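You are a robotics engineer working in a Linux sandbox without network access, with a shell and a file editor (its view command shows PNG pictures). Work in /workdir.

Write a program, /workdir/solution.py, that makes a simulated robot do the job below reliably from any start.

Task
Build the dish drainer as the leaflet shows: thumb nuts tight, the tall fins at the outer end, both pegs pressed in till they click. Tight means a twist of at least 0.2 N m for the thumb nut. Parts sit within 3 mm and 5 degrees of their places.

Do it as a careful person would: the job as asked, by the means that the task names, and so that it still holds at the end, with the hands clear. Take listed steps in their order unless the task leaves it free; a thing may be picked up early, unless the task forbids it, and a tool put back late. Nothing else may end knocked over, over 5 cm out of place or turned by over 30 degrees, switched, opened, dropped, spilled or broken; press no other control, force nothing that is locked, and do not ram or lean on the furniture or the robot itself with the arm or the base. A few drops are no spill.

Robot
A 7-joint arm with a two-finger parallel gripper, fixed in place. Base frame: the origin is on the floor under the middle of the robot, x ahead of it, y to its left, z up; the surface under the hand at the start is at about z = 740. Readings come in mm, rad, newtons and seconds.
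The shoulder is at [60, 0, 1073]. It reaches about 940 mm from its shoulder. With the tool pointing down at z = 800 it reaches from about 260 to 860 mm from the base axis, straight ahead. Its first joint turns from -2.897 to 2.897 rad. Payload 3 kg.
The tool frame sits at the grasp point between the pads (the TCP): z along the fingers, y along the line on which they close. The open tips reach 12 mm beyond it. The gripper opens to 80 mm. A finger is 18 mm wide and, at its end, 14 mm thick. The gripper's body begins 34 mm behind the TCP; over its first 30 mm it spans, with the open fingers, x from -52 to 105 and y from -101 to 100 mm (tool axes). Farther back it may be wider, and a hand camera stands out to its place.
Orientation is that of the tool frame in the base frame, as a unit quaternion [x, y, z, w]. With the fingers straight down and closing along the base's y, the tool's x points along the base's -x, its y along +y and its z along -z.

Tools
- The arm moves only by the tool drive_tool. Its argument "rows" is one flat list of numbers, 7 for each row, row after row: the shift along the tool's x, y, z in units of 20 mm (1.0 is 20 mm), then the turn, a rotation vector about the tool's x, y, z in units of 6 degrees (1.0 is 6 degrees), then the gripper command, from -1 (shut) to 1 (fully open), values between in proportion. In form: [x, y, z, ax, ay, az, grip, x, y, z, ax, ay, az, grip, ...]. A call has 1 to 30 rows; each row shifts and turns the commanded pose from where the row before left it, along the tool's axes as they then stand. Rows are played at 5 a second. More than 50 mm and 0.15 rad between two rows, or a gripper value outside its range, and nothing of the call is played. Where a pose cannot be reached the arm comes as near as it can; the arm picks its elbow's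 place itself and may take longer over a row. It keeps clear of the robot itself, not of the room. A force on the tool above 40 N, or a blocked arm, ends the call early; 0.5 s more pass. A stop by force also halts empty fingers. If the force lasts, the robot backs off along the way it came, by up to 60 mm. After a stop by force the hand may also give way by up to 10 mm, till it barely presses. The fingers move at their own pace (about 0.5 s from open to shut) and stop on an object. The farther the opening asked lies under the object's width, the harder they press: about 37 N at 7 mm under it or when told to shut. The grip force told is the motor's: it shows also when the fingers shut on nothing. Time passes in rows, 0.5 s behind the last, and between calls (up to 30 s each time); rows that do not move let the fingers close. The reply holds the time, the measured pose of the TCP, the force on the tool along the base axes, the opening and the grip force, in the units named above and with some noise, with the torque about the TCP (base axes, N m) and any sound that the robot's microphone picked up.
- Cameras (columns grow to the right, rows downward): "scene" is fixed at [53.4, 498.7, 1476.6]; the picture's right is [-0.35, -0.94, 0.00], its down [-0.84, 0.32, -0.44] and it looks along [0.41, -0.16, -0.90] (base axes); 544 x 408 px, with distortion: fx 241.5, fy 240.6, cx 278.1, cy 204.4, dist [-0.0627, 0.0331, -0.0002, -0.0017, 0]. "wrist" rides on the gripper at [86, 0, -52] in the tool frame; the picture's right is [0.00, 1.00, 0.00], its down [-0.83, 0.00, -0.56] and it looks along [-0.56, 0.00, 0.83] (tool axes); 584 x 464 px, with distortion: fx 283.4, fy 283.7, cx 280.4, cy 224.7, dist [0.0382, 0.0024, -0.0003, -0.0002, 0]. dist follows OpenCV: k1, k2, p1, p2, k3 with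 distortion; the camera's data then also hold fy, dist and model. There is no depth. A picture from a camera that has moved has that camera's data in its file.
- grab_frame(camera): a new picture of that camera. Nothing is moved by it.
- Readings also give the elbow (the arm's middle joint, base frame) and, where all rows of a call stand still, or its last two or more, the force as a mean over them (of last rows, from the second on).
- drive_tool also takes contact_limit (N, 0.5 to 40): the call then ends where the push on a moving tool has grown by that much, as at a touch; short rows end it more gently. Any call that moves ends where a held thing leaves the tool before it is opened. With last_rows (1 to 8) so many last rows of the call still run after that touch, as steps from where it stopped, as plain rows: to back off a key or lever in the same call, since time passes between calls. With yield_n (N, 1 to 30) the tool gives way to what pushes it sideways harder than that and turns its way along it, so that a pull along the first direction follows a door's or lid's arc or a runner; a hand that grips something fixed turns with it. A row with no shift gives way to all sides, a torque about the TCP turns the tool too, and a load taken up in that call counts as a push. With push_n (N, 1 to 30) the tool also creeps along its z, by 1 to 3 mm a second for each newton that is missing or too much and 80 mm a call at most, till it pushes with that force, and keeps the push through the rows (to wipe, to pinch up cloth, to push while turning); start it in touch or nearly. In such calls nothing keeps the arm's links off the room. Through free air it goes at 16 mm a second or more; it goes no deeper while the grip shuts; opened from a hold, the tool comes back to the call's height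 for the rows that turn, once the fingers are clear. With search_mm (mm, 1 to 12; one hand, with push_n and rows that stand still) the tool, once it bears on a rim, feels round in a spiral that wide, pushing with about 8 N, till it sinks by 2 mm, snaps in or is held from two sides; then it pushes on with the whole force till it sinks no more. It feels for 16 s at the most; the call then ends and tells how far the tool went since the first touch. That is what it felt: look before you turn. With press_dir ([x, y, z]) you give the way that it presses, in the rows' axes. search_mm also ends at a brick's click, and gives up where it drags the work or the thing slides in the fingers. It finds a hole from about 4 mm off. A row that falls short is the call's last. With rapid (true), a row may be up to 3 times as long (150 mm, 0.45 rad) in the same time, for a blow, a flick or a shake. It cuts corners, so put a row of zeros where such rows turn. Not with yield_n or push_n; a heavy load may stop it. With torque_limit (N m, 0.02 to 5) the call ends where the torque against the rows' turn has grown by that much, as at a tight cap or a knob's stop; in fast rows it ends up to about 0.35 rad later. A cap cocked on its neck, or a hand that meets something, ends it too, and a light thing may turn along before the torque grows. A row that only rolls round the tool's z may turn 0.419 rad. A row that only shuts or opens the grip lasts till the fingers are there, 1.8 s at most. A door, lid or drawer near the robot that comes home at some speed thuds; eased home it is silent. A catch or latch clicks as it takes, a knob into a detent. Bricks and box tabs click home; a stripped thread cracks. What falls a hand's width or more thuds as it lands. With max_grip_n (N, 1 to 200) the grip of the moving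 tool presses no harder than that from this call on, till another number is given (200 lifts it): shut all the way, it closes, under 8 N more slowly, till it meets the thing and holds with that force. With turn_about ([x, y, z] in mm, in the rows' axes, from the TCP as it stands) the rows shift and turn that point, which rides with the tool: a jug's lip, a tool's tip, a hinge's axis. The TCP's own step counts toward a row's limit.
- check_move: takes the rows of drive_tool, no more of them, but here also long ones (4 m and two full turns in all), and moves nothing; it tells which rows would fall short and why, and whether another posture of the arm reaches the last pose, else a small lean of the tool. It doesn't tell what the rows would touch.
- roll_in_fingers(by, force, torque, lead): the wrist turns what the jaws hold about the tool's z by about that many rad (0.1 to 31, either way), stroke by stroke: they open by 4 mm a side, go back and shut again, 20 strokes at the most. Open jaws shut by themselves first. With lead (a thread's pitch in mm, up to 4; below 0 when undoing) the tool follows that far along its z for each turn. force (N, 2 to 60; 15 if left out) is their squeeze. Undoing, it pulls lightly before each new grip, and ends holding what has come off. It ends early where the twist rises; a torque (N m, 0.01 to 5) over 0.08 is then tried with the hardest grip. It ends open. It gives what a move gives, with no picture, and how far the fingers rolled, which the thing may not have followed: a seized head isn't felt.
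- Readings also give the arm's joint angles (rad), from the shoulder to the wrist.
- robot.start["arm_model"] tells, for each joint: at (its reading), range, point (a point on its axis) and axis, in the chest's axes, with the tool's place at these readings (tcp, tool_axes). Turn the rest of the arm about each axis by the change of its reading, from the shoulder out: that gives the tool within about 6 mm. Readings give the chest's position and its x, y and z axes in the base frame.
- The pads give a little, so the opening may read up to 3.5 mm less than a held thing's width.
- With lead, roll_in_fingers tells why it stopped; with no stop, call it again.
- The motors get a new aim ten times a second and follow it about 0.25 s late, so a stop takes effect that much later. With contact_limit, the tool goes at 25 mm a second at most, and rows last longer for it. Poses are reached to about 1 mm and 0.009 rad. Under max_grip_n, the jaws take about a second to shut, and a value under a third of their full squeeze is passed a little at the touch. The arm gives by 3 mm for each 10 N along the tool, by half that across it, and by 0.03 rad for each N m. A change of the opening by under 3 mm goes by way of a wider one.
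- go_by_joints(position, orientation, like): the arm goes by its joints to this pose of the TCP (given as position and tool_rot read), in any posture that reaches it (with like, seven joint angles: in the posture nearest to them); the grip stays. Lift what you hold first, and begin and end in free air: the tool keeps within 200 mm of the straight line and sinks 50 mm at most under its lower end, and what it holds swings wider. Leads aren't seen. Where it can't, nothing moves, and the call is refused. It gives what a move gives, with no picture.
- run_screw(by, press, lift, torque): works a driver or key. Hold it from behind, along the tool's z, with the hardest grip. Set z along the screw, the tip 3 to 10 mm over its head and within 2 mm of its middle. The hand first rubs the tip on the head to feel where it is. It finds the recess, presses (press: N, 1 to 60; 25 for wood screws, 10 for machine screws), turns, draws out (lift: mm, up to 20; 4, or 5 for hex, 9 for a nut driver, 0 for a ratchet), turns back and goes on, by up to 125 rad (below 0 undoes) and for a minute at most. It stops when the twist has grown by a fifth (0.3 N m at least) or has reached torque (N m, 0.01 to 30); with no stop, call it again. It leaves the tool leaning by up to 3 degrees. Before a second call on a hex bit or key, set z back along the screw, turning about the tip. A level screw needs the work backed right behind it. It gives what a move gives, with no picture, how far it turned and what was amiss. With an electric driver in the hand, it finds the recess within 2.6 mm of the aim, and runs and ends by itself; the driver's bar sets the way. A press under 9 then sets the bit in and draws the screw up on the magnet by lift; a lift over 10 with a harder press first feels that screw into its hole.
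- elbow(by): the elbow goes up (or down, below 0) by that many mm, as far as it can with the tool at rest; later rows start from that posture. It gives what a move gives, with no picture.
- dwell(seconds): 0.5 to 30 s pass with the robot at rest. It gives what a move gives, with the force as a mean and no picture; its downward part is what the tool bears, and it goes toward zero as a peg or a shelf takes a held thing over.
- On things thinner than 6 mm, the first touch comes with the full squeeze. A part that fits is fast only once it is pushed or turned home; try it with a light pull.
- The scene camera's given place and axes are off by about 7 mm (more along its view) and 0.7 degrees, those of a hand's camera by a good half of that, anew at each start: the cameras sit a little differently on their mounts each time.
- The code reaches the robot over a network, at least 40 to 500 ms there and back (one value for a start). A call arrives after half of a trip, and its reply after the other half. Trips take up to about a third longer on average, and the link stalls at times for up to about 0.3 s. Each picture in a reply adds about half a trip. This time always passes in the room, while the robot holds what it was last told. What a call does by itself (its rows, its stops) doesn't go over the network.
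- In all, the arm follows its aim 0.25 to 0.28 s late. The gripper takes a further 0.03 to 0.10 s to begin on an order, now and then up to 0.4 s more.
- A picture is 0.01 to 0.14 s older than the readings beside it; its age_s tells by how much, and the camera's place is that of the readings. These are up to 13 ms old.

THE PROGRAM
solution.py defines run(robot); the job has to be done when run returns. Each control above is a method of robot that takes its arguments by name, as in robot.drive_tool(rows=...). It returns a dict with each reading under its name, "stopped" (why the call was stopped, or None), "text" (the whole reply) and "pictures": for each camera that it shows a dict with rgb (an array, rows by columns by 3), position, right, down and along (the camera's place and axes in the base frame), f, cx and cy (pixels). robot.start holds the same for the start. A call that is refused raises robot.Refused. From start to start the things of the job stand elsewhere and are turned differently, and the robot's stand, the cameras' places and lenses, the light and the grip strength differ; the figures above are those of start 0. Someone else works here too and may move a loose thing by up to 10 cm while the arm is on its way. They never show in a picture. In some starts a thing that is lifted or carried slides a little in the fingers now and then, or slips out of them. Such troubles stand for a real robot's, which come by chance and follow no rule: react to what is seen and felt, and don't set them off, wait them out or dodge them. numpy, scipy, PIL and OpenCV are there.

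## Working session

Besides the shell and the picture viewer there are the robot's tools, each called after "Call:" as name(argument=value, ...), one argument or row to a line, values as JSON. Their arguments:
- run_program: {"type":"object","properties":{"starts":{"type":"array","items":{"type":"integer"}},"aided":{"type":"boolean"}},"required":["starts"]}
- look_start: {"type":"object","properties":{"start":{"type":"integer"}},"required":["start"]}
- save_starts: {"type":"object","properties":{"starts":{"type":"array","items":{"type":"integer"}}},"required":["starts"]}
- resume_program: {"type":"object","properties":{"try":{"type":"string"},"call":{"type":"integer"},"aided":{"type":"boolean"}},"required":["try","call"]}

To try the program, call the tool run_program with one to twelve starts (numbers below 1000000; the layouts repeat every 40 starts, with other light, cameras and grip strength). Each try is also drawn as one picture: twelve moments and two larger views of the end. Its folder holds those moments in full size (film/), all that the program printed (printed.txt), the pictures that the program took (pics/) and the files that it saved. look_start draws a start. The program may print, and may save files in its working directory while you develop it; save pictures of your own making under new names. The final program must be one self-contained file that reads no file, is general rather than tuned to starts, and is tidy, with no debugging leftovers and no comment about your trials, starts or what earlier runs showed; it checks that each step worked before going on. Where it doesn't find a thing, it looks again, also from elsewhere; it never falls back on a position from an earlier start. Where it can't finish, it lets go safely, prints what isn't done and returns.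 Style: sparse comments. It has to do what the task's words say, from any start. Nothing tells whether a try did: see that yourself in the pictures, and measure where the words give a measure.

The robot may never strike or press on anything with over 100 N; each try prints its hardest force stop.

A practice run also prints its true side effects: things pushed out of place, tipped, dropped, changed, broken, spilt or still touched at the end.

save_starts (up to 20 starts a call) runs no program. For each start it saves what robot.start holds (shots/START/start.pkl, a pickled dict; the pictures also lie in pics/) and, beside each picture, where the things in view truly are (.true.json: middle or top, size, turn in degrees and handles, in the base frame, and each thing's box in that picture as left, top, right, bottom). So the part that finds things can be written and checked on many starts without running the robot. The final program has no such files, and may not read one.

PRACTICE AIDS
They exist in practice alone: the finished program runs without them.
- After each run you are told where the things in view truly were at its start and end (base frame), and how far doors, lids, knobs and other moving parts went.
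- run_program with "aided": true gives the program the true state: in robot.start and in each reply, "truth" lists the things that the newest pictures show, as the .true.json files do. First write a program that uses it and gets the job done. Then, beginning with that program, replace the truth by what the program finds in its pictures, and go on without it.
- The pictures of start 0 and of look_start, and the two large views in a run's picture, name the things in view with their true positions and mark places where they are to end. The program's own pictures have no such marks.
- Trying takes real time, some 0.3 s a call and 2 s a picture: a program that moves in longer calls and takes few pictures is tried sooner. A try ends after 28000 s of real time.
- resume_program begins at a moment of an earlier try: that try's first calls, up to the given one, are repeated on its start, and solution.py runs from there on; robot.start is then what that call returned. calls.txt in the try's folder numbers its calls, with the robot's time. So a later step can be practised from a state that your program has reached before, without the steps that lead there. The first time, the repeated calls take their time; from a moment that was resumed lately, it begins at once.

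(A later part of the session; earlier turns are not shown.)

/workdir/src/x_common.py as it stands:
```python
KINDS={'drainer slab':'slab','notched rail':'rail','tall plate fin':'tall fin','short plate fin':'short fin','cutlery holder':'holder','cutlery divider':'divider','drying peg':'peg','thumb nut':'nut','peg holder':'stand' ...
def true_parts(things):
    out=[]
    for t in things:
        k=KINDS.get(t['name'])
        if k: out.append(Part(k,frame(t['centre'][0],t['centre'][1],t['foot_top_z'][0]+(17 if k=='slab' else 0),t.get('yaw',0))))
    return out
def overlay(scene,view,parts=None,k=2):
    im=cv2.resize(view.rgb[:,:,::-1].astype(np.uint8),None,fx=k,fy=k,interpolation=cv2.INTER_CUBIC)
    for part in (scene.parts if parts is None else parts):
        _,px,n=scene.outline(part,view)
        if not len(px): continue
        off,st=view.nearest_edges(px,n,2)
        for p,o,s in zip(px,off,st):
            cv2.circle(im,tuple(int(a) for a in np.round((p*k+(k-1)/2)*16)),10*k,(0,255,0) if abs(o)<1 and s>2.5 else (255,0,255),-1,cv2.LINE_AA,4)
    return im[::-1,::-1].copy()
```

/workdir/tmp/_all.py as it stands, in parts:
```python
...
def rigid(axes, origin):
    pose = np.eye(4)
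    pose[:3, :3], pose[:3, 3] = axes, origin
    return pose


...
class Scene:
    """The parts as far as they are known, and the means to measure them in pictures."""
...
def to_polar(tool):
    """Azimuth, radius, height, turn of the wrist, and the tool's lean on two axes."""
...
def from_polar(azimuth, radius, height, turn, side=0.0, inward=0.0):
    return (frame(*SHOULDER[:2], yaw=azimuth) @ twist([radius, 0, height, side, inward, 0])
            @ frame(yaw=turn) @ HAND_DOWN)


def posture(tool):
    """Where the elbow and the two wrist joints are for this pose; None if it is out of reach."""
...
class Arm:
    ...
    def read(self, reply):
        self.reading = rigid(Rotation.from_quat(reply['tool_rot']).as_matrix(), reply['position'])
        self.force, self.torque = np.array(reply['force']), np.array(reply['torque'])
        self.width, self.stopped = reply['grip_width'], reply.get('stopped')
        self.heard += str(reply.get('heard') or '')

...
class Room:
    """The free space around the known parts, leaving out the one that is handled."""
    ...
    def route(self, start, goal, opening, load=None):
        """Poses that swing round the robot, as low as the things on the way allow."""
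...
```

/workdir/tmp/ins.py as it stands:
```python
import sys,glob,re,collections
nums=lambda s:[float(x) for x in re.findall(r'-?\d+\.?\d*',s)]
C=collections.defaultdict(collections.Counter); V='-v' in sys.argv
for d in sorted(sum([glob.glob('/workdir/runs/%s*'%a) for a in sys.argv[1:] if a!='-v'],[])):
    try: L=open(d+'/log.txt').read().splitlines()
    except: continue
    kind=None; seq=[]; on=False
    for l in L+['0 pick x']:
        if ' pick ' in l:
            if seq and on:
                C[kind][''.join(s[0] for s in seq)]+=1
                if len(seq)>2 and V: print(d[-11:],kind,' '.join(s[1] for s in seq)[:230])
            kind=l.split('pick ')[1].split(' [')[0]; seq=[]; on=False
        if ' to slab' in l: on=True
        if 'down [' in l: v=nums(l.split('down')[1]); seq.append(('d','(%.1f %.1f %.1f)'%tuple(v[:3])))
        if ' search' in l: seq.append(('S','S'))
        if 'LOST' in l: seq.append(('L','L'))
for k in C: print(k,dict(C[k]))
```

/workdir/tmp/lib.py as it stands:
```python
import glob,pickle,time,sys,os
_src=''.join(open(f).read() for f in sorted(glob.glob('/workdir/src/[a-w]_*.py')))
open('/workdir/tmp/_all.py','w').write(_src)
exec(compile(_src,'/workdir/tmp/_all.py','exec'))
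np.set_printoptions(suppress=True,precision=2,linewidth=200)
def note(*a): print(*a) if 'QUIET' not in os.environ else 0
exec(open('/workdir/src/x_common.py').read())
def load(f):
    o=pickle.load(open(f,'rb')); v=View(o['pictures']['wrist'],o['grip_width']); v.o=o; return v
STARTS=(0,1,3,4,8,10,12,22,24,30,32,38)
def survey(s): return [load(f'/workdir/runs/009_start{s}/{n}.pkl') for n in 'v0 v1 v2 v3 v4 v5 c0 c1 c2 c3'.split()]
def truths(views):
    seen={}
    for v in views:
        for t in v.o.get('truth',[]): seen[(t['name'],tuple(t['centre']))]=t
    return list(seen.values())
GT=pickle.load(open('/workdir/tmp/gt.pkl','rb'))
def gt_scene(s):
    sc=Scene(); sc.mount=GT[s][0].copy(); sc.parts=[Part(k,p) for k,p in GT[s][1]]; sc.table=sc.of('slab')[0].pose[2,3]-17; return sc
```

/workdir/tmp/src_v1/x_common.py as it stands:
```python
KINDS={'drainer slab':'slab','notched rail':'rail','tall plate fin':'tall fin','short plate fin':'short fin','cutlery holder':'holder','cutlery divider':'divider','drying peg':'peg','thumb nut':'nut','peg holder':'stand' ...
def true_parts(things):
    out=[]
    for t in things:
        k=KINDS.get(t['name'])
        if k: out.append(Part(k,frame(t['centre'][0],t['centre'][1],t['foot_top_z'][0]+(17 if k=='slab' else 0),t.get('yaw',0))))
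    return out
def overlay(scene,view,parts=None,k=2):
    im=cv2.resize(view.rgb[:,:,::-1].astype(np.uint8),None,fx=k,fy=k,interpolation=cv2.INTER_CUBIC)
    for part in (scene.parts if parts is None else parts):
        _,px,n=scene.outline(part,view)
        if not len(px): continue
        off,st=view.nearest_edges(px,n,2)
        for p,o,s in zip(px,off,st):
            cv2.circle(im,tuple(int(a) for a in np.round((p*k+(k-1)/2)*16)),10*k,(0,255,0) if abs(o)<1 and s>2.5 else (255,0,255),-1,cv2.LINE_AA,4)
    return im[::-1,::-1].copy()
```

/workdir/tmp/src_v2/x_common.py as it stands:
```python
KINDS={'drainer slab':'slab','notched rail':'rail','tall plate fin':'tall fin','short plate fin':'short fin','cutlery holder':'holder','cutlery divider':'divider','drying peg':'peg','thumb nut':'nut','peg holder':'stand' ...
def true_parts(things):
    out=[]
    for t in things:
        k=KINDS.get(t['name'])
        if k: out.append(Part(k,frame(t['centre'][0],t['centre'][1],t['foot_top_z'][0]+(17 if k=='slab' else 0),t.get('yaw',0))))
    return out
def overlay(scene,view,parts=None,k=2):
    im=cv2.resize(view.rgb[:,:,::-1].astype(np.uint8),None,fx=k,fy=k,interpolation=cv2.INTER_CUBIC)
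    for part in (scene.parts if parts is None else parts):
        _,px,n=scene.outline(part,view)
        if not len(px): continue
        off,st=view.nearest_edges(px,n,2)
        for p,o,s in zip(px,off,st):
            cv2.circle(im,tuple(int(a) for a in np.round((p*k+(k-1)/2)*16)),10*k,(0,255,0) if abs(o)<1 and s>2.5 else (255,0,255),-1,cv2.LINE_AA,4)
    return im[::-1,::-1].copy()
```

Call:
run_program(
  starts=[80,81,82,83,84,85,86,87,88,89,90,91],
  aided=true,
)

```text
start 80: the program ran to its end; ended at 0 s after 0 calls; force stops 0; side effects: none; picture: runs/024_start80/film.png
truly, at the start (base frame, mm): drainer slab middle [415.0, 458.0, 765.0], turned 143.0 degrees; notched rail middle [291.0, 363.0, 751.0], turned 136.0 degrees; notched rail middle [400.0, 175.0, 751.0], turned 127.0 degrees; tall plate fin middle [135.0, 809.0, 795.0], turned -56.0 degrees; tall plate fin middle [191.0, 724.0, 795.0], turned -56.0 degrees; tall plate fin middle [210.0, 695.0, 795.0], turned -56.0 degrees; short plate fin middle [154.0, 780.0, 779.0], turned -56.0 degrees; short plate fin middle [172.0, 752.0, 779.0], turned -56.0 degrees; short plate fin middle [229.0, 667.0, 779.0], turned -56.0 degrees; cutlery holder middle [776.0, 243.0, 781.0], turned -51.0 degrees; cutlery divider middle [547.0, 211.0, 809.0], turned -51.0 degrees; thumb nut middle [141.0, 447.0, 748.0], turned -35.0 degrees; thumb nut middle [10.0, 569.0, 748.0], turned 104.0 degrees; thumb nut middle [577.0, 67.0, 748.0], turned 40.0 degrees; thumb nut middle [532.0, 26.0, 748.0], turned 5.0 degrees; drying peg middle [583.0, 167.0, 808.0], turned 129.0 degrees
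truly, at the end (base frame, mm): drainer slab middle [415.0, 458.0, 765.0], turned 143.0 degrees; notched rail middle [291.0, 363.0, 751.0], turned 136.0 degrees; notched rail middle [400.0, 175.0, 751.0], turned 127.0 degrees; tall plate fin middle [135.0, 809.0, 795.0], turned -56.0 degrees; tall plate fin middle [191.0, 724.0, 795.0], turned -56.0 degrees; tall plate fin middle [210.0, 695.0, 795.0], turned -56.0 degrees; short plate fin middle [154.0, 780.0, 779.0], turned -56.0 degrees; short plate fin middle [172.0, 752.0, 779.0], turned -56.0 degrees; short plate fin middle [229.0, 667.0, 779.0], turned -56.0 degrees; cutlery holder middle [776.0, 243.0, 781.0], turned -51.0 degrees; cutlery divider middle [547.0, 211.0, 809.0], turned -51.0 degrees; thumb nut middle [141.0, 447.0, 748.0], turned -35.0 degrees; thumb nut middle [10.0, 569.0, 748.0], turned 104.0 degrees; thumb nut middle [577.0, 67.0, 748.0], turned 40.0 degrees; thumb nut middle [532.0, 26.0, 748.0], turned 5.0 degrees; drying peg middle [583.0, 167.0, 808.0], turned 129.0 degrees
run
    job.survey()
    ~~~~~~~~~~^^
  File "solution.py", line 1535, in survey
    scene.balance(views)
    ~~~~~~~~~~~~~^^^^^^^
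  File "solution.py", line 478, in balance
    rgb = np.vstack([view.rgb[view.size[1] // 3::4, ::4].reshape(-1, 3) for view in views])
    return _nx.concatenate(arrs, 0, dtype=dtype, casting=casting)
           ~~~~~~~~~~~~~~~^^^^^^^^^^^^^^^^^^^^^^^^^^^^^^^^^^^^^^^
ValueError: need at least one array to concatenate

start 81: the program ran to its end; ended at 1437 s after 819 calls; force stops 1, the hardest at 40 N; side effects: none; picture: runs/024_start81/film.png
truly, at the start (base frame, mm): drainer slab middle [548.0, 362.0, 765.0], turned -39.0 degrees; notched rail middle [34.0, 507.0, 751.0], turned 139.0 degrees; notched rail middle [480.0, 86.0, 751.0], turned 122.0 degrees; tall plate fin middle [222.0, 628.0, 795.0], turned -34.0 degrees; tall plate fin middle [307.0, 572.0, 795.0], turned -34.0 degrees; tall plate fin middle [335.0, 553.0, 795.0], turned -34.0 degrees; short plate fin middle [250.0, 610.0, 779.0], turned -34.0 degrees; short plate fin middle [279.0, 591.0, 779.0], turned -34.0 degrees; short plate fin middle [364.0, 534.0, 779.0], turned -34.0 degrees; cutlery holder middle [800.0, 190.0, 781.0], turned -51.0 degrees; cutlery divider middle [718.0, 89.0, 809.0], turned -49.0 degrees; thumb nut middle [219.0, 330.0, 748.0], turned -85.0 degrees; thumb nut middle [150.0, 540.0, 748.0], turned -74.0 degrees; thumb nut middle [638.0, 113.0, 748.0], turned -24.0 degrees; thumb nut middle [643.0, -86.0, 748.0], turned 160.0 degrees; drying peg middle [755.0, 47.0, 808.0], turned 131.0 degrees
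truly, at the end (base frame, mm): drainer slab middle [548.0, 359.0, 765.0], turned -39.0 degrees; notched rail middle [464.0, 369.0, 768.0], turned 141.0 degrees; notched rail middle [521.0, 439.0, 768.0], turned -39.0 degrees; tall plate fin middle [482.0, 412.0, 806.0], turned -39.0 degrees; tall plate fin middle [461.0, 429.0, 806.0], turned -39.0 degrees; tall plate fin middle [440.0, 446.0, 806.0], turned -39.0 degrees; short plate fin middle [523.0, 378.0, 790.0], turned -39.0 degrees; short plate fin middle [503.0, 396.0, 790.0], turned -39.0 degrees; short plate fin middle [545.0, 361.0, 790.0], turned -39.0 degrees; cutlery holder middle [668.0, 309.0, 798.0], turned -39.0 degrees; cutlery divider middle [668.0, 309.0, 812.0], turned -39.0 degrees; thumb nut middle [440.0, 505.0, 787.0], turned -76.0 degrees; thumb nut middle [601.0, 374.0, 787.0], turned 134.0 degrees; thumb nut middle [544.0, 304.0, 787.0], turned 32.0 degrees; thumb nut middle [383.0, 435.0, 787.0], turned -154.0 degrees; drying peg middle [646.0, 225.0, 808.0], turned 137.0 degrees
Trying again: something has been moved.
The drainer is built.

start 82: the program ran to its end; ended at 1165 s after 755 calls; force stops 0; side effects: none; picture: runs/024_start82/film.png
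truly, at the start (base frame, mm): drainer slab middle [398.0, 372.0, 765.0], turned -45.0 degrees; notched rail middle [110.0, 390.0, 751.0], turned 150.0 degrees; notched rail middle [308.0, 209.0, 751.0], turned 115.0 degrees; tall plate fin middle [121.0, 713.0, 795.0], turned -30.0 degrees; tall plate fin middle [209.0, 662.0, 795.0], turned -30.0 degrees; tall plate fin middle [239.0, 645.0, 795.0], turned -30.0 degrees; short plate fin middle [150.0, 696.0, 779.0], turned -30.0 degrees; short plate fin middle [180.0, 679.0, 779.0], turned -30.0 degrees; short plate fin middle [269.0, 629.0, 779.0], turned -30.0 degrees; cutlery holder middle [788.0, 148.0, 781.0], turned 105.0 degrees; cutlery divider middle [587.0, 121.0, 809.0], turned -51.0 degrees; thumb nut middle [122.0, 536.0, 748.0], turned -64.0 degrees; thumb nut middle [53.0, 542.0, 748.0], turned 82.0 degrees; thumb nut middle [499.0, 99.0, 748.0], turned 80.0 degrees; thumb nut middle [531.0, 36.0, 748.0], turned -34.0 degrees; drying peg middle [623.0, 78.0, 808.0], turned 129.0 degrees
truly, at the end (base frame, mm): drainer slab middle [397.0, 371.0, 765.0], turned -45.0 degrees; notched rail middle [314.0, 390.0, 768.0], turned 135.0 degrees; notched rail middle [377.0, 454.0, 768.0], turned 135.0 degrees; tall plate fin middle [336.0, 431.0, 806.0], turned -44.0 degrees; tall plate fin middle [317.0, 450.0, 806.0], turned -45.0 degrees; tall plate fin middle [298.0, 469.0, 806.0], turned -45.0 degrees; short plate fin middle [393.0, 374.0, 790.0], turned -45.0 degrees; short plate fin middle [374.0, 393.0, 790.0], turned -45.0 degrees; short plate fin middle [355.0, 412.0, 790.0], turned -45.0 degrees; cutlery holder middle [512.0, 311.0, 798.0], turned 135.0 degrees; cutlery divider middle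 [512.0, 311.0, 812.0], turned -45.0 degrees; thumb nut middle [303.0, 527.0, 787.0], turned -72.0 degrees; thumb nut middle [240.0, 463.0, 787.0], turned 45.0 degrees; thumb nut middle [451.0, 380.0, 787.0], turned 116.0 degrees; thumb nut middle [388.0, 316.0, 787.0], turned -42.0 degrees; drying peg middle [428.0, 281.0, 807.0], turned 159.0 degrees
Trying again: something has been moved.
The drainer is built.

start 83: the program ran to its end; ended at 1215 s after 724 calls; force stops 1, the hardest at 40 N; side effects: none; picture: runs/024_start83/film.png
truly, at the start (base frame, mm): drainer slab middle [538.0, -8.0, 765.0], turned -87.0 degrees; notched rail middle [363.0, 113.0, 751.0], turned 95.0 degrees; notched rail middle [358.0, -243.0, 751.0], turned -91.0 degrees; tall plate fin middle [571.0, 429.0, 795.0], turned -106.0 degrees; tall plate fin middle [543.0, 331.0, 795.0], turned -106.0 degrees; tall plate fin middle [533.0, 299.0, 795.0], turned -106.0 degrees; short plate fin middle [562.0, 397.0, 779.0], turned -106.0 degrees; short plate fin middle [552.0, 364.0, 779.0], turned -106.0 degrees; short plate fin middle [524.0, 266.0, 779.0], turned -106.0 degrees; cutlery holder middle [692.0, -393.0, 781.0], turned 170.0 degrees; cutlery divider middle [433.0, -269.0, 809.0], turned -59.0 degrees; thumb nut middle [337.0, 259.0, 748.0], turned -20.0 degrees; thumb nut middle [336.0, 352.0, 748.0], turned 175.0 degrees; thumb nut middle [316.0, -329.0, 748.0], turned 111.0 degrees; thumb nut middle [348.0, -454.0, 748.0], turned -162.0 degrees; drying peg middle [462.0, -317.0, 808.0], turned 121.0 degrees
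truly, at the end (base frame, mm): drainer slab middle [536.0, -10.0, 765.0], turned -88.0 degrees; notched rail middle [489.0, 61.0, 768.0], turned 92.0 degrees; notched rail middle [578.0, 64.0, 768.0], turned 92.0 degrees; tall plate fin middle [533.0, 76.0, 806.0], turned -88.0 degrees; tall plate fin middle [532.0, 103.0, 806.0], turned -88.0 degrees; tall plate fin middle [531.0, 130.0, 806.0], turned -88.0 degrees; short plate fin middle [536.0, -5.0, 790.0], turned -88.0 degrees; short plate fin middle [535.0, 22.0, 790.0], turned -88.0 degrees; short plate fin middle [534.0, 49.0, 790.0], turned -88.0 degrees; cutlery holder middle [580.0, -133.0, 798.0], turned -88.0 degrees; cutlery divider middle [580.0, -133.0, 812.0], turned -88.0 degrees; thumb nut middle [574.0, 168.0, 787.0], turned -64.0 degrees; thumb nut middle [492.0, -43.0, 787.0], turned 94.0 degrees; thumb nut middle [484.0, 165.0, 787.0], turned -179.0 degrees; thumb nut middle [582.0, -40.0, 787.0], turned -122.0 degrees; drying peg middle [498.0, -96.0, 807.0], turned 138.0 degrees
The drainer is built.

start 84: the program ran to its end; ended at 1446 s after 874 calls; force stops 1, the hardest at 40 N; side effects: none; picture: runs/024_start84/film.png
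truly, at the start (base frame, mm): drainer slab middle [391.0, 440.0, 765.0], turned -38.0 degrees; notched rail middle [158.0, 396.0, 751.0], turned -76.0 degrees; notched rail middle [323.0, 181.0, 751.0], turned -47.0 degrees; tall plate fin middle [194.0, 836.0, 795.0], turned -79.0 degrees; tall plate fin middle [214.0, 736.0, 795.0], turned -79.0 degrees; tall plate fin middle [221.0, 703.0, 795.0], turned -79.0 degrees; short plate fin middle [200.0, 803.0, 779.0], turned -79.0 degrees; short plate fin middle [207.0, 769.0, 779.0], turned -79.0 degrees; short plate fin middle [227.0, 669.0, 779.0], turned -79.0 degrees; cutlery holder middle [801.0, 222.0, 781.0], turned -126.0 degrees; cutlery divider middle [501.0, 185.0, 809.0], turned -51.0 degrees; thumb nut middle [9.0, 521.0, 748.0], turned 143.0 degrees; thumb nut middle [99.0, 597.0, 748.0], turned -82.0 degrees; thumb nut middle [445.0, 23.0, 748.0], turned -130.0 degrees; thumb nut middle [588.0, -56.0, 748.0], turned -75.0 degrees; drying peg middle [536.0, 141.0, 808.0], turned 129.0 degrees
truly, at the end (base frame, mm): drainer slab middle [391.0, 436.0, 765.0], turned -38.0 degrees; notched rail middle [305.0, 445.0, 768.0], turned -38.0 degrees; notched rail middle [361.0, 517.0, 768.0], turned -38.0 degrees; tall plate fin middle [323.0, 489.0, 806.0], turned -38.0 degrees; tall plate fin middle [301.0, 506.0, 806.0], turned -38.0 degrees; tall plate fin middle [280.0, 522.0, 806.0], turned -38.0 degrees; short plate fin middle [386.0, 440.0, 790.0], turned -38.0 degrees; short plate fin middle [365.0, 456.0, 790.0], turned -38.0 degrees; short plate fin middle [344.0, 473.0, 790.0], turned -38.0 degrees; cutlery holder middle [513.0, 390.0, 798.0], turned -38.0 degrees; cutlery divider middle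 [512.0, 390.0, 812.0], turned -38.0 degrees; thumb nut middle [279.0, 580.0, 787.0], turned 85.0 degrees; thumb nut middle [444.0, 452.0, 787.0], turned -131.0 degrees; thumb nut middle [388.0, 381.0, 787.0], turned -117.0 degrees; thumb nut middle [224.0, 509.0, 787.0], turned -17.0 degrees; drying peg middle [492.0, 306.0, 807.0], turned 151.0 degrees
Trying again: something has been moved.
Trying again: something has been moved.
The drainer is built.

start 85: the program ran to its end; ended at 1104 s after 691 calls; force stops 0; side effects: none; picture: runs/024_start85/film.png
truly, at the start (base frame, mm): drainer slab middle [501.0, 326.0, 765.0], turned -34.0 degrees; notched rail middle [256.0, 282.0, 751.0], turned -36.0 degrees; notched rail middle [480.0, 91.0, 751.0], turned -61.0 degrees; tall plate fin middle [235.0, 693.0, 795.0], turned -61.0 degrees; tall plate fin middle [284.0, 604.0, 795.0], turned -61.0 degrees; tall plate fin middle [301.0, 574.0, 795.0], turned -61.0 degrees; short plate fin middle [251.0, 664.0, 779.0], turned -61.0 degrees; short plate fin middle [268.0, 634.0, 779.0], turned -61.0 degrees; short plate fin middle [317.0, 545.0, 779.0], turned -61.0 degrees; cutlery holder middle [809.0, 110.0, 781.0], turned 161.0 degrees; cutlery divider middle [667.0, 76.0, 809.0], turned -46.0 degrees; thumb nut middle [130.0, 414.0, 748.0], turned 58.0 degrees; thumb nut middle [175.0, 530.0, 748.0], turned 7.0 degrees; thumb nut middle [554.0, -73.0, 748.0], turned 10.0 degrees; thumb nut middle [791.0, -65.0, 748.0], turned 34.0 degrees; drying peg middle [706.0, 36.0, 808.0], turned 134.0 degrees
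truly, at the end (base frame, mm): drainer slab middle [499.0, 325.0, 765.0], turned -34.0 degrees; notched rail middle [414.0, 328.0, 768.0], turned -34.0 degrees; notched rail middle [464.0, 403.0, 768.0], turned -34.0 degrees; tall plate fin middle [428.0, 372.0, 806.0], turned -34.0 degrees; tall plate fin middle [406.0, 388.0, 806.0], turned -34.0 degrees; tall plate fin middle [383.0, 403.0, 806.0], turned -34.0 degrees; short plate fin middle [495.0, 327.0, 790.0], turned -34.0 degrees; short plate fin middle [473.0, 343.0, 790.0], turned -34.0 degrees; short plate fin middle [450.0, 358.0, 790.0], turned -34.0 degrees; cutlery holder middle [625.0, 287.0, 798.0], turned 146.0 degrees; cutlery divider middle [625.0, 287.0, 812.0], turned -34.0 degrees; thumb nut middle [378.0, 460.0, 787.0], turned 2.0 degrees; thumb nut middle [551.0, 345.0, 787.0], turned -7.0 degrees; thumb nut middle [328.0, 385.0, 787.0], turned 36.0 degrees; thumb nut middle [501.0, 270.0, 787.0], turned -54.0 degrees; drying peg middle [610.0, 201.0, 808.0], turned 145.0 degrees
The drainer is built.

start 86: the program ran to its end; ended at 1349 s after 779 calls; force stops 0; side effects: none; picture: runs/024_start86/film.png
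truly, at the start (base frame, mm): drainer slab middle [461.0, 425.0, 765.0], turned -48.0 degrees; notched rail middle [229.0, 425.0, 751.0], turned -26.0 degrees; notched rail middle [382.0, 240.0, 751.0], turned 106.0 degrees; tall plate fin middle [203.0, 777.0, 795.0], turned -55.0 degrees; tall plate fin middle [261.0, 693.0, 795.0], turned -55.0 degrees; tall plate fin middle [280.0, 665.0, 795.0], turned -55.0 degrees; short plate fin middle [222.0, 749.0, 779.0], turned -55.0 degrees; short plate fin middle [299.0, 637.0, 779.0], turned -55.0 degrees; cutlery holder middle [714.0, 172.0, 781.0], turned 70.0 degrees; cutlery divider middle [582.0, 133.0, 809.0], turned -40.0 degrees; thumb nut middle [579.0, 30.0, 748.0], turned 21.0 degrees; thumb nut middle [669.0, -48.0, 748.0], turned 87.0 degrees; drying peg middle [625.0, 97.0, 808.0], turned 140.0 degrees; drying peg middle [668.0, 61.0, 808.0], turned 140.0 degrees; dish drainer leaflet middle [694.0, 563.0, 873.0], turned -56.0 degrees; peg holder middle [625.0, 97.0, 758.0], turned -40.0 degrees
truly, at the end (base frame, mm): drainer slab middle [459.0, 424.0, 765.0], turned -48.0 degrees; notched rail middle [445.0, 508.0, 768.0], turned -48.0 degrees; notched rail middle [377.0, 448.0, 768.0], turned 132.0 degrees; tall plate fin middle [402.0, 488.0, 806.0], turned -48.0 degrees; tall plate fin middle [384.0, 508.0, 806.0], turned -48.0 degrees; tall plate fin middle [366.0, 528.0, 806.0], turned -48.0 degrees; short plate fin middle [438.0, 448.0, 790.0], turned -48.0 degrees; short plate fin middle [420.0, 468.0, 790.0], turned -48.0 degrees; short plate fin middle [456.0, 427.0, 790.0], turned -48.0 degrees; cutlery holder middle [570.0, 356.0, 798.0], turned 132.0 degrees; cutlery divider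 middle [571.0, 356.0, 812.0], turned -48.0 degrees; thumb nut middle [514.0, 430.0, 787.0], turned -24.0 degrees; thumb nut middle [447.0, 370.0, 787.0], turned 75.0 degrees; drying peg middle [485.0, 332.0, 808.0], turned 168.0 degrees; drying peg middle [535.0, 277.0, 808.0], turned 170.0 degrees; peg holder middle [625.0, 97.0, 758.0], turned -40.0 degrees
The drainer is built.

start 87: the program ran to its end; ended at 0 s after 0 calls; force stops 0; side effects: none; picture: runs/024_start87/film.png
truly, at the start (base frame, mm): drainer slab middle [370.0, 385.0, 765.0], turned 136.0 degrees; notched rail middle [161.0, 314.0, 751.0], turned -47.0 degrees; notched rail middle [367.0, 181.0, 751.0], turned -49.0 degrees; tall plate fin middle [136.0, 817.0, 795.0], turned -62.0 degrees; tall plate fin middle [183.0, 727.0, 795.0], turned -62.0 degrees; tall plate fin middle [199.0, 696.0, 795.0], turned -62.0 degrees; short plate fin middle [152.0, 787.0, 779.0], turned -62.0 degrees; short plate fin middle [167.0, 757.0, 779.0], turned -62.0 degrees; short plate fin middle [215.0, 666.0, 779.0], turned -62.0 degrees; cutlery holder middle [746.0, 245.0, 781.0], turned -164.0 degrees; cutlery divider middle [618.0, 213.0, 809.0], turned -54.0 degrees; thumb nut middle [150.0, 511.0, 748.0], turned -164.0 degrees; thumb nut middle [57.0, 553.0, 748.0], turned 150.0 degrees; thumb nut middle [553.0, 83.0, 748.0], turned -124.0 degrees; thumb nut middle [551.0, 0.0, 748.0], turned -52.0 degrees; drying peg middle [651.0, 168.0, 808.0], turned 126.0 degrees
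truly, at the end (base frame, mm): drainer slab middle [370.0, 385.0, 765.0], turned 136.0 degrees; notched rail middle [161.0, 314.0, 751.0], turned -47.0 degrees; notched rail middle [367.0, 181.0, 751.0], turned -49.0 degrees; tall plate fin middle [136.0, 817.0, 795.0], turned -62.0 degrees; tall plate fin middle [183.0, 727.0, 795.0], turned -62.0 degrees; tall plate fin middle [199.0, 696.0, 795.0], turned -62.0 degrees; short plate fin middle [152.0, 787.0, 779.0], turned -62.0 degrees; short plate fin middle [167.0, 757.0, 779.0], turned -62.0 degrees; short plate fin middle [215.0, 666.0, 779.0], turned -62.0 degrees; cutlery holder middle [746.0, 245.0, 781.0], turned -164.0 degrees; cutlery divider middle [618.0, 213.0, 809.0], turned -54.0 degrees; thumb nut middle [150.0, 511.0, 748.0], turned -164.0 degrees; thumb nut middle [57.0, 553.0, 748.0], turned 150.0 degrees; thumb nut middle [553.0, 83.0, 748.0], turned -124.0 degrees; thumb nut middle [551.0, 0.0, 748.0], turned -52.0 degrees; drying peg middle [651.0, 168.0, 808.0], turned 126.0 degrees
run
    job.survey()
    ~~~~~~~~~~^^
  File "solution.py", line 1535, in survey
    scene.balance(views)
    ~~~~~~~~~~~~~^^^^^^^
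  File "solution.py", line 478, in balance
    rgb = np.vstack([view.rgb[view.size[1] // 3::4, ::4].reshape(-1, 3) for view in views])
    return _nx.concatenate(arrs, 0, dtype=dtype, casting=casting)
           ~~~~~~~~~~~~~~~^^^^^^^^^^^^^^^^^^^^^^^^^^^^^^^^^^^^^^^
ValueError: need at least one array to concatenate

start 88: the program ran to its end; ended at 1342 s after 821 calls; force stops 0; side effects: none; picture: runs/024_start88/film.png
truly, at the start (base frame, mm): drainer slab middle [591.0, 376.0, 765.0], turned -46.0 degrees; notched rail middle [378.0, 308.0, 751.0], turned 103.0 degrees; notched rail middle [571.0, 76.0, 751.0], turned 137.0 degrees; tall plate fin middle [290.0, 669.0, 795.0], turned -27.0 degrees; tall plate fin middle [381.0, 622.0, 795.0], turned -27.0 degrees; tall plate fin middle [411.0, 606.0, 795.0], turned -27.0 degrees; short plate fin middle [320.0, 653.0, 779.0], turned -27.0 degrees; short plate fin middle [351.0, 638.0, 779.0], turned -27.0 degrees; short plate fin middle [441.0, 591.0, 779.0], turned -27.0 degrees; cutlery holder middle [932.0, 213.0, 781.0], turned 112.0 degrees; cutlery divider middle [634.0, 141.0, 809.0], turned -53.0 degrees; thumb nut middle [231.0, 409.0, 748.0], turned 118.0 degrees; thumb nut middle [290.0, 492.0, 748.0], turned -66.0 degrees; thumb nut middle [669.0, -34.0, 748.0], turned -158.0 degrees; thumb nut middle [751.0, -1.0, 748.0], turned -51.0 degrees; drying peg middle [667.0, 96.0, 808.0], turned 127.0 degrees
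truly, at the end (base frame, mm): drainer slab middle [586.0, 374.0, 765.0], turned -45.0 degrees; notched rail middle [504.0, 392.0, 768.0], turned 135.0 degrees; notched rail middle [567.0, 456.0, 768.0], turned -45.0 degrees; tall plate fin middle [525.0, 433.0, 806.0], turned -45.0 degrees; tall plate fin middle [507.0, 453.0, 806.0], turned -45.0 degrees; tall plate fin middle [488.0, 472.0, 806.0], turned -45.0 degrees; short plate fin middle [563.0, 395.0, 790.0], turned -45.0 degrees; short plate fin middle [545.0, 415.0, 790.0], turned -45.0 degrees; short plate fin middle [582.0, 376.0, 790.0], turned -45.0 degrees; cutlery holder middle [700.0, 312.0, 798.0], turned 135.0 degrees; cutlery divider middle [699.0, 311.0, 812.0], turned -45.0 degrees; thumb nut middle [430.0, 466.0, 787.0], turned 80.0 degrees; thumb nut middle [577.0, 319.0, 787.0], turned 161.0 degrees; thumb nut middle [640.0, 383.0, 787.0], turned -139.0 degrees; drying peg middle [617.0, 284.0, 808.0], turned 143.0 degrees; drying peg middle [670.0, 231.0, 807.0], turned 142.0 degrees
Trying again: the holder could not be picked up.
The drainer is built.

start 89: the program ran to its end; ended at 1224 s after 764 calls; force stops 0; side effects: none; picture: runs/024_start89/film.png
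truly, at the start (base frame, mm): drainer slab middle [573.0, 306.0, 765.0], turned -44.0 degrees; notched rail middle [295.0, 346.0, 751.0], turned -56.0 degrees; notched rail middle [554.0, 131.0, 751.0], turned -50.0 degrees; tall plate fin middle [249.0, 601.0, 795.0], turned -35.0 degrees; tall plate fin middle [333.0, 542.0, 795.0], turned -35.0 degrees; tall plate fin middle [361.0, 523.0, 795.0], turned -35.0 degrees; short plate fin middle [277.0, 581.0, 779.0], turned -35.0 degrees; short plate fin middle [305.0, 562.0, 779.0], turned -35.0 degrees; short plate fin middle [389.0, 503.0, 779.0], turned -35.0 degrees; cutlery holder middle [886.0, 258.0, 781.0], turned 70.0 degrees; cutlery divider middle [771.0, 76.0, 809.0], turned -43.0 degrees; thumb nut middle [146.0, 420.0, 748.0], turned 48.0 degrees; thumb nut middle [115.0, 467.0, 748.0], turned 130.0 degrees; thumb nut middle [611.0, -53.0, 748.0], turned -162.0 degrees; thumb nut middle [697.0, -28.0, 748.0], turned -144.0 degrees; drying peg middle [812.0, 38.0, 808.0], turned 137.0 degrees
truly, at the end (base frame, mm): drainer slab middle [572.0, 302.0, 765.0], turned -44.0 degrees; notched rail middle [488.0, 320.0, 768.0], turned -44.0 degrees; notched rail middle [550.0, 384.0, 768.0], turned 136.0 degrees; tall plate fin middle [510.0, 361.0, 806.0], turned -44.0 degrees; tall plate fin middle [490.0, 380.0, 806.0], turned -44.0 degrees; tall plate fin middle [471.0, 399.0, 806.0], turned -44.0 degrees; short plate fin middle [568.0, 306.0, 790.0], turned -44.0 degrees; short plate fin middle [548.0, 324.0, 790.0], turned -44.0 degrees; short plate fin middle [529.0, 343.0, 790.0], turned -44.0 degrees; cutlery holder middle [689.0, 243.0, 798.0], turned 137.0 degrees; cutlery divider middle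 [689.0, 244.0, 812.0], turned -43.0 degrees; thumb nut middle [626.0, 313.0, 787.0], turned -48.0 degrees; thumb nut middle [476.0, 456.0, 787.0], turned 92.0 degrees; thumb nut middle [413.0, 391.0, 787.0], turned -127.0 degrees; thumb nut middle [564.0, 248.0, 787.0], turned -141.0 degrees; drying peg middle [658.0, 161.0, 807.0], turned 138.0 degrees
Trying again: something has been moved.
Trying again: the short fin slipped out of the fingers.
The drainer is built.

start 90: the program ran to its end; ended at 1087 s after 694 calls; force stops 1, the hardest at 40 N; side effects: none; picture: runs/024_start90/film.png
truly, at the start (base frame, mm): drainer slab middle [507.0, 362.0, 765.0], turned -44.0 degrees; notched rail middle [405.0, 154.0, 751.0], turned 140.0 degrees; notched rail middle [457.0, 178.0, 751.0], turned -48.0 degrees; tall plate fin middle [271.0, 745.0, 795.0], turned -60.0 degrees; tall plate fin middle [322.0, 656.0, 795.0], turned -60.0 degrees; tall plate fin middle [339.0, 627.0, 795.0], turned -60.0 degrees; short plate fin middle [288.0, 715.0, 779.0], turned -60.0 degrees; short plate fin middle [356.0, 597.0, 779.0], turned -60.0 degrees; cutlery holder middle [821.0, 137.0, 781.0], turned -45.0 degrees; cutlery divider middle [687.0, 90.0, 809.0], turned -39.0 degrees; thumb nut middle [569.0, 24.0, 748.0], turned 48.0 degrees; thumb nut middle [622.0, -20.0, 748.0], turned 7.0 degrees; drying peg middle [731.0, 55.0, 808.0], turned 141.0 degrees; drying peg middle [774.0, 19.0, 808.0], turned 141.0 degrees; dish drainer leaflet middle [711.0, 466.0, 873.0], turned -45.0 degrees; fin holder middle [314.0, 671.0, 752.0], turned -60.0 degrees
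truly, at the end (base frame, mm): drainer slab middle [505.0, 360.0, 765.0], turned -44.0 degrees; notched rail middle [423.0, 378.0, 768.0], turned -45.0 degrees; notched rail middle [485.0, 443.0, 768.0], turned -45.0 degrees; tall plate fin middle [444.0, 419.0, 806.0], turned -44.0 degrees; tall plate fin middle [425.0, 439.0, 806.0], turned -44.0 degrees; tall plate fin middle [406.0, 458.0, 806.0], turned -44.0 degrees; short plate fin middle [501.0, 363.0, 790.0], turned -44.0 degrees; short plate fin middle [483.0, 382.0, 790.0], turned -44.0 degrees; short plate fin middle [463.0, 401.0, 790.0], turned -44.0 degrees; cutlery holder middle [621.0, 301.0, 798.0], turned 136.0 degrees; cutlery divider middle [621.0, 300.0, 812.0], turned -44.0 degrees; thumb nut middle [497.0, 306.0, 787.0], turned -54.0 degrees; thumb nut middle [560.0, 370.0, 787.0], turned 53.0 degrees; drying peg middle [537.0, 271.0, 808.0], turned 158.0 degrees; drying peg middle [591.0, 218.0, 808.0], turned 172.0 degrees; dish drainer leaflet middle [711.0, 466.0, 873.0], turned -45.0 degrees
The drainer is built.

start 91: the program ran to its end; ended at 1560 s after 811 calls; force stops 0; side effects: none; picture: runs/024_start91/film.png
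truly, at the start (base frame, mm): drainer slab middle [604.0, 137.0, 765.0], turned -94.0 degrees; notched rail middle [449.0, 351.0, 751.0], turned -99.0 degrees; notched rail middle [413.0, 3.0, 751.0], turned -112.0 degrees; tall plate fin middle [566.0, 575.0, 795.0], turned -62.0 degrees; tall plate fin middle [614.0, 484.0, 795.0], turned -62.0 degrees; tall plate fin middle [629.0, 454.0, 795.0], turned -62.0 degrees; short plate fin middle [582.0, 545.0, 779.0], turned -62.0 degrees; short plate fin middle [598.0, 514.0, 779.0], turned -62.0 degrees; short plate fin middle [645.0, 424.0, 779.0], turned -62.0 degrees; cutlery holder middle [783.0, -199.0, 781.0], turned 143.0 degrees; cutlery divider middle [510.0, -162.0, 809.0], turned -87.0 degrees; thumb nut middle [346.0, 394.0, 748.0], turned 64.0 degrees; thumb nut middle [359.0, 494.0, 748.0], turned -119.0 degrees; thumb nut middle [430.0, -251.0, 748.0], turned 37.0 degrees; thumb nut middle [400.0, -311.0, 748.0], turned -108.0 degrees; drying peg middle [513.0, -218.0, 808.0], turned 93.0 degrees
truly, at the end (base frame, mm): drainer slab middle [603.0, 137.0, 765.0], turned -95.0 degrees; notched rail middle [563.0, 213.0, 768.0], turned -95.0 degrees; notched rail middle [653.0, 205.0, 768.0], turned -95.0 degrees; tall plate fin middle [610.0, 222.0, 806.0], turned -95.0 degrees; tall plate fin middle [612.0, 249.0, 806.0], turned -95.0 degrees; tall plate fin middle [614.0, 276.0, 806.0], turned -95.0 degrees; short plate fin middle [603.0, 142.0, 790.0], turned -95.0 degrees; short plate fin middle [605.0, 169.0, 790.0], turned -95.0 degrees; short plate fin middle [608.0, 196.0, 790.0], turned -95.0 degrees; cutlery holder middle [630.0, 10.0, 798.0], turned 86.0 degrees; cutlery divider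 middle [631.0, 10.0, 812.0], turned -94.0 degrees; thumb nut middle [645.0, 101.0, 787.0], turned 37.0 degrees; thumb nut middle [556.0, 108.0, 787.0], turned -89.0 degrees; drying peg middle [549.0, -19.0, 807.0], turned 103.0 degrees; drying peg middle [555.0, 56.0, 808.0], turned 133.0 degrees; dish drainer leaflet middle [827.0, 98.0, 873.0], turned -89.0 degrees
The drainer is built.
```

```bash
cd /workdir; export OMP_NUM_THREADS=1; python3 tmp/sm.py 024; python3 tmp/ins.py 024 -v; ls runs/024_start80
```

```text
== 024_start80 0 END
      File "solution.py", line 2070, in run
      File "solution.py", line 2014, in run
      File "solution.py", line 1535, in survey
      File "solution.py", line 478, in balance
     ValueError: need at least one array to concatenate
== 024_start81 1436 END
   nut  215  409 GONE nut [219.4 328.6 748.1]
   nut  228  440 fallen nut [280 273 748] up [0 0 10] 0.95 1.10
   short f 669 1189 in hand 0.69 -> 0.84 [ 1.2 -0.1 1.6 0 -1.4 -0.1]
   short f 687 1222 in hand 0.79 -> 0.90 [ 0.8 -0.1 1.7 0 -1.2 -0.1]
   holder  715 1269 seen 0.73 [ 0.4 3.5 -0.2 0 0 -0.1]
== 024_start82 1165 END
   holder  621  959 GONE holder [791 149.2 781.6]
   holder  634  991 fallen holder [786 53 782] up [ 0 0 10] 0.87 1.12
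   divider 662 1061 down [1.9 2 0.1] [0.1 0.4 0.4] in row 13: the force on the tool
   peg  709 1098 slab [0.1 0.1 0 ] 0.51 170
   peg  715 1107 WARN slab relocated [397.4 371.5 765.7] 0.88
== 024_start83 1214 END
   nut  403  689 slab [ 1.3 -1.8 -0.2] 0.94 182
== 024_start84 1446 END
   rail  024  73 GONE rail [157.1 396.6 751.4]
   rail  037  104 fallen rail [ 80 426 751] up [0 0 10] 0.93 0.97
   tall fi 542  917 sits tall fin [ 2.5 0.4 0.9 0 -0.9 -0.4] 0.92
   short f 562  950 GONE short fin [226.7 670.2 779.2]
   short f 562  950 GONE short fin [207.3 769.5 779.2]
   short f 562  950 GONE short fin [200.1 803.2 779.2]
   short f 562  950 GONE rack [210.2 753.3 752.2]
   short f 569  960 rack [205.4 781.1 752.2] ['s', 's', 's']
   short f 587  994 sits short fin [ 1.3 0.9 0.8 0 4.1 -0.2] 0.80
   short f 593 1002 sits short fin [ 2.1 0.5 1.8 0 -5.5 0 ] 0.41
   short f 593 1002 WARN not seated short fin
   short f 605 1027 fallen short fin [346 472 792] up [-1.4 0 9.9] 0.90 0.73
   short f 615 1044 in hand 0.43 -> 0.29 [-3.2 0 -0.8 0 4.3 0 ]
   short f 624 1055 sits short fin [ 1.3 0.9 0 0 -3.8 0 ] 0.33
   short f 630 1063 sits short fin [ 0.4 0.7 2.7 0 -2.6 0 ] 0.45
   short f 630 1063 WARN not seated short fin
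   short f 642 1088 fallen short fin [346 472 794] up [-1.8 -0.1 9.8] 0.92 0.74
   short f 660 1114 sits short fin [2.1 0.9 0.2 0 0.7 0.1] 0.23
   short f 666 1123 sits short fin [-0.4 0.3 2.4 0 -2.6 0 ] 0.46
   short f 666 1123 WARN not seated short fin
   short f 678 1148 fallen short fin [346 472 793] up [-1.7 0.2 9.9] 0.92 0.76
   short f 697 1176 sits short fin [ 1.1 0.9 1.1 0 4.2 -0.1] 0.84
   short f 703 1184 sits short fin [ 2.2 0.7 1.4 0 -5.6 0 ] 0.44
   short f 703 1184 WARN not seated short fin
   short f 715 1209 fallen short fin [345 473 792] up [-1.5 -0.1 9.9] 0.89 0.73
   short f 744 1256 in hand 0.60 -> 0.83 [ 0.9 0 3.3 0 0.4 0 ]
== 024_start85 1104 END
   holder  582  946 seen 0.79 [ 4.7 0.3 0 0 0 0.2]
   peg  645 1036 slab [ 0.1 0 0 ] 0.53 180
   peg  651 1046 WARN slab relocated [498.3 325.5 765.5] 0.89
== 024_start86 1348 END
   rail  030  104 down [ 1.1 0.3 32 ] [ 0.9 -1.1 1.3] in row 4: the force on the tool 
   short f 582 1044 in hand 0.69 -> 0.92 [-1.6 0 6.6 0 1.2 -0.1]
   holder  644 1148 sits holder [ 0.6 -0.3 2.6 0 0.1 0.2] 0.79
   peg  673 1208 WARN tip -3.91
   peg  673 1219 down [ 1 0.7 10.7] [-0.1 0.6 0.1] in row 6: the force on the tool 
   peg  717 1259 in hand 0.70 -> 0.95 [-2.4 0.1 4.8 -0.1 1.6 0 ]
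== 024_start87 0 END
      File "solution.py", line 2070, in run
      File "solution.py", line 2014, in run
      File "solution.py", line 1535, in survey
      File "solution.py", line 478, in balance
     ValueError: need at least one array to concatenate
== 024_start88 1342 END
   rail  038  108 slab [-0.1 -0.2 0.1] 0.27 88
   rail  044  122 WARN slab relocated [587.9 372.9 765.7] 0.91
   tall fi 585  958 in hand 0.46 -> 0.88 [-6.5 0 5.9 0.1 3.9 -0.1]
   short f 641 1056 in hand 0.67 -> 0.98 [ 0.7 -0.1 5.6 0 -0.6 -0.1]
   short f 659 1085 in hand 0.57 -> 1.00 [-0.8 -0.1 3.9 0 0.4 -0.1]
   short f 679 1116 in hand 0.87 -> 0.98 [-1.2 -0.1 1.4 0 -0.5 -0.1]
   holder  692 1134 seen 0.83 [-6.4 -0.1 0 0 0 0.5]
   holder  692 1140 SETBACK the holder could not be picked up
   holder  714 1184 fallen holder [936 213 782] up [ 0 0 10] 0.89 1.09
   holder  718 1193 seen 0.88 [-4.5 -0.9 0 0 0 -1.9]
   holder  724 1204 in hand 0.86 -> 0.98 [-2.8 0 2.5 0 8.5 0 ]
== 024_start89 1224 END
   nut  190  325 GONE nut [114.6 467.7 747.8]
   nut  203  354 fallen nut [105 517 748] up [0 0 10] 0.94 1.04
   tall fi 543  888 in hand 0.53 -> 0.98 [-0.7 -0.1 7.5 0 0.7 -0.1]
   short f 576 948 SLIP [388 504.5 837.5]
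   short f 592  972 fallen short fin [387 504 778] up [ 0 0 10] 0.95 0.80
   short f 602  991 in hand 0.73 -> 0.88 [ 1.3 -0.1 -0.3 0 0.1 -0.1]
== 024_start90 1087 END
   holder  586  935 seen 0.76 [ 3.1 -1.6 0 0 0 2.2]
== 024_start91 1559 END
   rail  030  116 down [ 0.9 0.3 32.1] [ 0.3 -0.8 -0.7] in row 5: the force on the tool 
   short f 658 1278 in hand 0.87 -> 0.98 [ 1.9 0.1 1.4 0 -2.2 0.1]
024_start81 rail (-0.1 1.0 13.9) (0.7 0.3 11.2) S (-0.6 -1.0 -0.6)
024_start81 nut (1.0 0.7 4.1) (1.0 0.7 4.1) S (-0.2 0.4 0.3)
024_start82 divider (0.8 -0.4 78.0) (0.9 -0.2 77.9) (0.4 0.1 78.1) (1.1 -0.7 77.5) (1.9 2.0 0.1)
024_start83 short fin (0.5 0.2 4.7) (0.9 -0.1 4.3) S (0.8 0.2 -1.2)
024_start83 short fin (0.6 0.3 6.4) (0.3 0.1 4.7) S (1.7 2.0 -2.2)
024_start83 short fin (1.3 -0.2 4.9) (0.9 -0.2 4.7) S (1.0 0.8 -2.9)
024_start84 rail (0.8 1.3 32.1) (0.8 1.1 32.0) (0.9 0.2 0.2)
024_start84 nut (0.6 0.8 3.5) (0.7 0.9 3.3) S (0.6 -0.8 -0.1)
024_start84 nut (0.3 1.1 4.3) (0.4 1.1 4.2) S (-0.8 0.5 -0.0)
024_start84 tall fin (1.2 1.1 8.1) (1.1 2.0 7.5) S (0.5 2.0 1.4)
024_start84 tall fin (-0.4 -0.2 15.5) (-0.5 0.1 7.1) S (-0.1 -0.4 0.2)
024_start86 rail (1.0 -0.1 32.0) (1.0 -0.3 31.9) (0.9 -0.2 32.3) (0.6 -0.2 32.3) (1.1 0.3 32.0) (0.0 -0.6 32.2) (1.0 -0.2 12.6) S (-0.1 -1.2 0.4)
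024_start86 peg (0.7 -0.0 5.6) (0.7 0.2 2.1) (-0.6 0.3 11.0) (0.6 -1.6 9.7) (1.0 0.7 10.7) (-1.1 0.1 10.7) (0.5 -0.5 10.4) (-0.5 1.2 11.1) (-1.0 -1.1 5.3) (1.8 0.3 11.0) (-1.3 0.4 11.2) (1.9 -1.9 11.4) (1.0 1.7 10.9) (-1.4 -0.6 11.0) (-0.0 -0.2 1
024_start86 peg (1.1 -0.4 6.6) (1.1 0.3 6.2) (-0.8 0.5 0.8)
024_start88 rail (0.2 0.7 31.3) (0.3 0.7 9.7) S (-3.2 -4.3 -0.1)
024_start88 tall fin (1.6 1.0 14.7) (1.6 1.8 4.1) S (3.9 5.4 1.4)
024_start88 short fin (-1.0 0.0 6.2) (-0.9 0.3 6.0) S (0.3 0.3 -3.0)
024_start89 rail (-0.1 -0.1 31.7) (0.0 -0.0 31.2) (0.2 -0.1 0.1)
024_start89 tall fin (-0.0 -0.0 8.3) (-0.0 0.1 8.1) S (-0.1 0.1 0.3)
024_start89 tall fin (0.4 0.4 8.0) (0.1 0.2 6.3) S (0.8 -1.5 1.1)
024_start89 short fin (0.2 -0.6 7.1) (0.5 -0.4 6.7) S (0.5 0.5 -2.7)
024_start89 holder (0.2 -0.8 8.5) (0.4 -0.5 8.3) S (1.7 1.2 -0.6)
024_start89 divider (0.1 0.2 78.8) (0.3 0.1 78.8) (-1.1 0.8 78.8) (0.0 0.2 1.0)
024_start89 peg (-0.5 0.3 6.6) (-0.1 0.1 5.7) (-0.8 0.9 1.1)
024_start90 short fin (-0.2 0.5 6.5) (-0.3 0.7 6.1) S (-1.7 -1.4 -2.0)
024_start90 divider (-0.3 0.0 78.9) (-0.3 0.0 78.9) (-0.5 0.1 1.2)
024_start91 rail (0.7 0.1 32.3) (0.4 0.1 32.2) (0.3 1.7 33.5) (0.7 -0.6 31.7) (0.9 0.3 32.1) (-1.1 -0.0 0.6)
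024_start91 divider (0.3 -0.8 78.4) (0.5 -0.8 78.7) (-0.1 0.0 1.0)
rail {'dd': 3, 'ddSd': 2, 'd': 11, 'ddd': 2, 'dddddddSd': 1, 'dddddd': 1}
nut {'d': 32, 'dd': 5, 'ddSd': 3}
tall fin {'dd': 5, 'd': 20, 'ddSd': 5}
short fin {'d': 22, 'ddSd': 6, 'dd': 6}
holder {'d': 9, 'ddSd': 1}
divider {'d': 6, 'ddddd': 1, 'dddd': 1, 'ddd': 2}
peg {'dd': 3, 'd': 14, 'ddddddddddddddd': 1, 'ddd': 2}
film
film.png
log.txt
pics
printed.txt
solution.py
```

Call:
save_starts(
  starts=[80,87],
)

```text
shots/80: start.pkl, pics/000_scene.true.json, pics/000_wrist.true.json
shots/87: start.pkl, pics/000_scene.true.json, pics/000_wrist.true.json
```

```bash
cd /workdir; export OMP_NUM_THREADS=1; cat > tmp/t10.py <<'EOF'
exec(open('/workdir/tmp/lib.py').read())
import collections
for s in sorted(map(int,os.listdir('shots'))):
    o=pickle.load(open(f'shots/{s}/start.pkl','rb')); T=rigid(Rotation.from_quat(o['tool_rot']).as_matrix(),o['position'])
    R=Room(Scene()); g=from_polar(-45,440,1090,0,0,10)
    r=R.route(T,g,80)
    if r is None or s in(0,1,2): print(s,to_polar(T),posture(T) is not None,r is not None)
EOF
python3 tmp/t10.py; for s in 81 83 84 90; do grep -n "40\b.*N\|force on the tool" runs/024_start$s/log.txt | grep -v " down " | sed 's/  */ /g' | cut -c1-170 | head -5; done; sed -n '/stroke 0.36/{x;p;x;p};h' runs/024_start83/log.txt | head -0; grep -A1 -B1 "stroke 0.[23]" runs/024_start83/log.txt | sed 's/  */ /g' | cut -c1-130
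```

```text
0 [  13.12  376.32 1072.8   -13.12   -0.     -0.  ] True True
1 [   6.38  367.88 1074.5    -6.38   -0.     -0.  ] True True
2 [  93.55  484.33 1027.4   -93.44    0.11   -0.12] True True
80 [ 103.52  495.23 1014.2  -103.52   -0.      0.  ] False False
87 [ 103.01  395.25 1022.4  -103.01   -0.      0.  ] False False
127: 484 sweep 50.0 140.0 [0.4 0.6 0.2] None
353:1340 width 16.4 [-1.1 0.5 0. ] [ 0.5 -0.6 -0.4 -0.2 0.2 0.1] None
 286 stroke 0.1 12 25.1 [ 0.6 0.3 -0.8] 0.07 in row 3: the torque grew by the amount as
 293 stroke 0.36 27 24.6 [0.3 0.1 0.1] -0.22 in row 10: the torque grew by the amount a
 299 stroke 0.36 1 24.5 [-0.2 0.7 1.1] -0.14 in row 3: the torque grew by the amount as
 304 stroke 0.24 0 24.9 [ 0.2 -0.3 0.4] -0.36 in row 2: the torque grew by the amount as
 311 [p0163]
--
 487 stroke 0.1 97 25.1 [ 1.3 4. -1. ] -0.01 in row 6: the torque grew by the amount as
 496 stroke 0.36 24 24.3 [0.6 0.8 0.4] -0.12 in row 9: the torque grew by the amount as
 504 stroke 0.36 35 24.7 [-1.3 0.6 1.9] -0.14 in row 13: the torque grew by the amount a
 510 stroke 0.24 1 24.3 [0.9 0. 0.4] -0.23 in row 2: the torque grew by the amount as
 517 [p0298]
--
 663 stroke 0.1 11 25.0 [-0.6 -0.5 1.3] -0.01 in row 2: the torque grew by the amount as
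 672 stroke 0.36 32 24.7 [-0.1 0.5 0.3] -0.15 in row 12: the torque grew by the amount a
 677 stroke 0.36 1 24.3 [-0.7 0.2 -0.2] -0.15 in row 3: the torque grew by the amount as
 682 stroke 0.24 0 24.7 [-0.4 -0.5 0.8] -0.03 in row 2: the torque grew by the amount as
 689 [p0403]
--
 834 stroke 0.1 175 25.2 [ 1.3 -0.2 -0.1] -0.03 in row 9: the torque grew by the amount as
 842 stroke 0.36 16 24.8 [ 2.1 0.5 -0.2] -0.11 in row 7: the torque grew by the amount as
 849 stroke 0.36 10 24.4 [0.3 0.3 0.2] -0.14 in row 5: the torque grew by the amount as
 854 stroke 0.24 2 25.0 [ 0.3 0.5 -0.1] -0.11 in row 2: the torque grew by the amount as
 861 [p0504]
```

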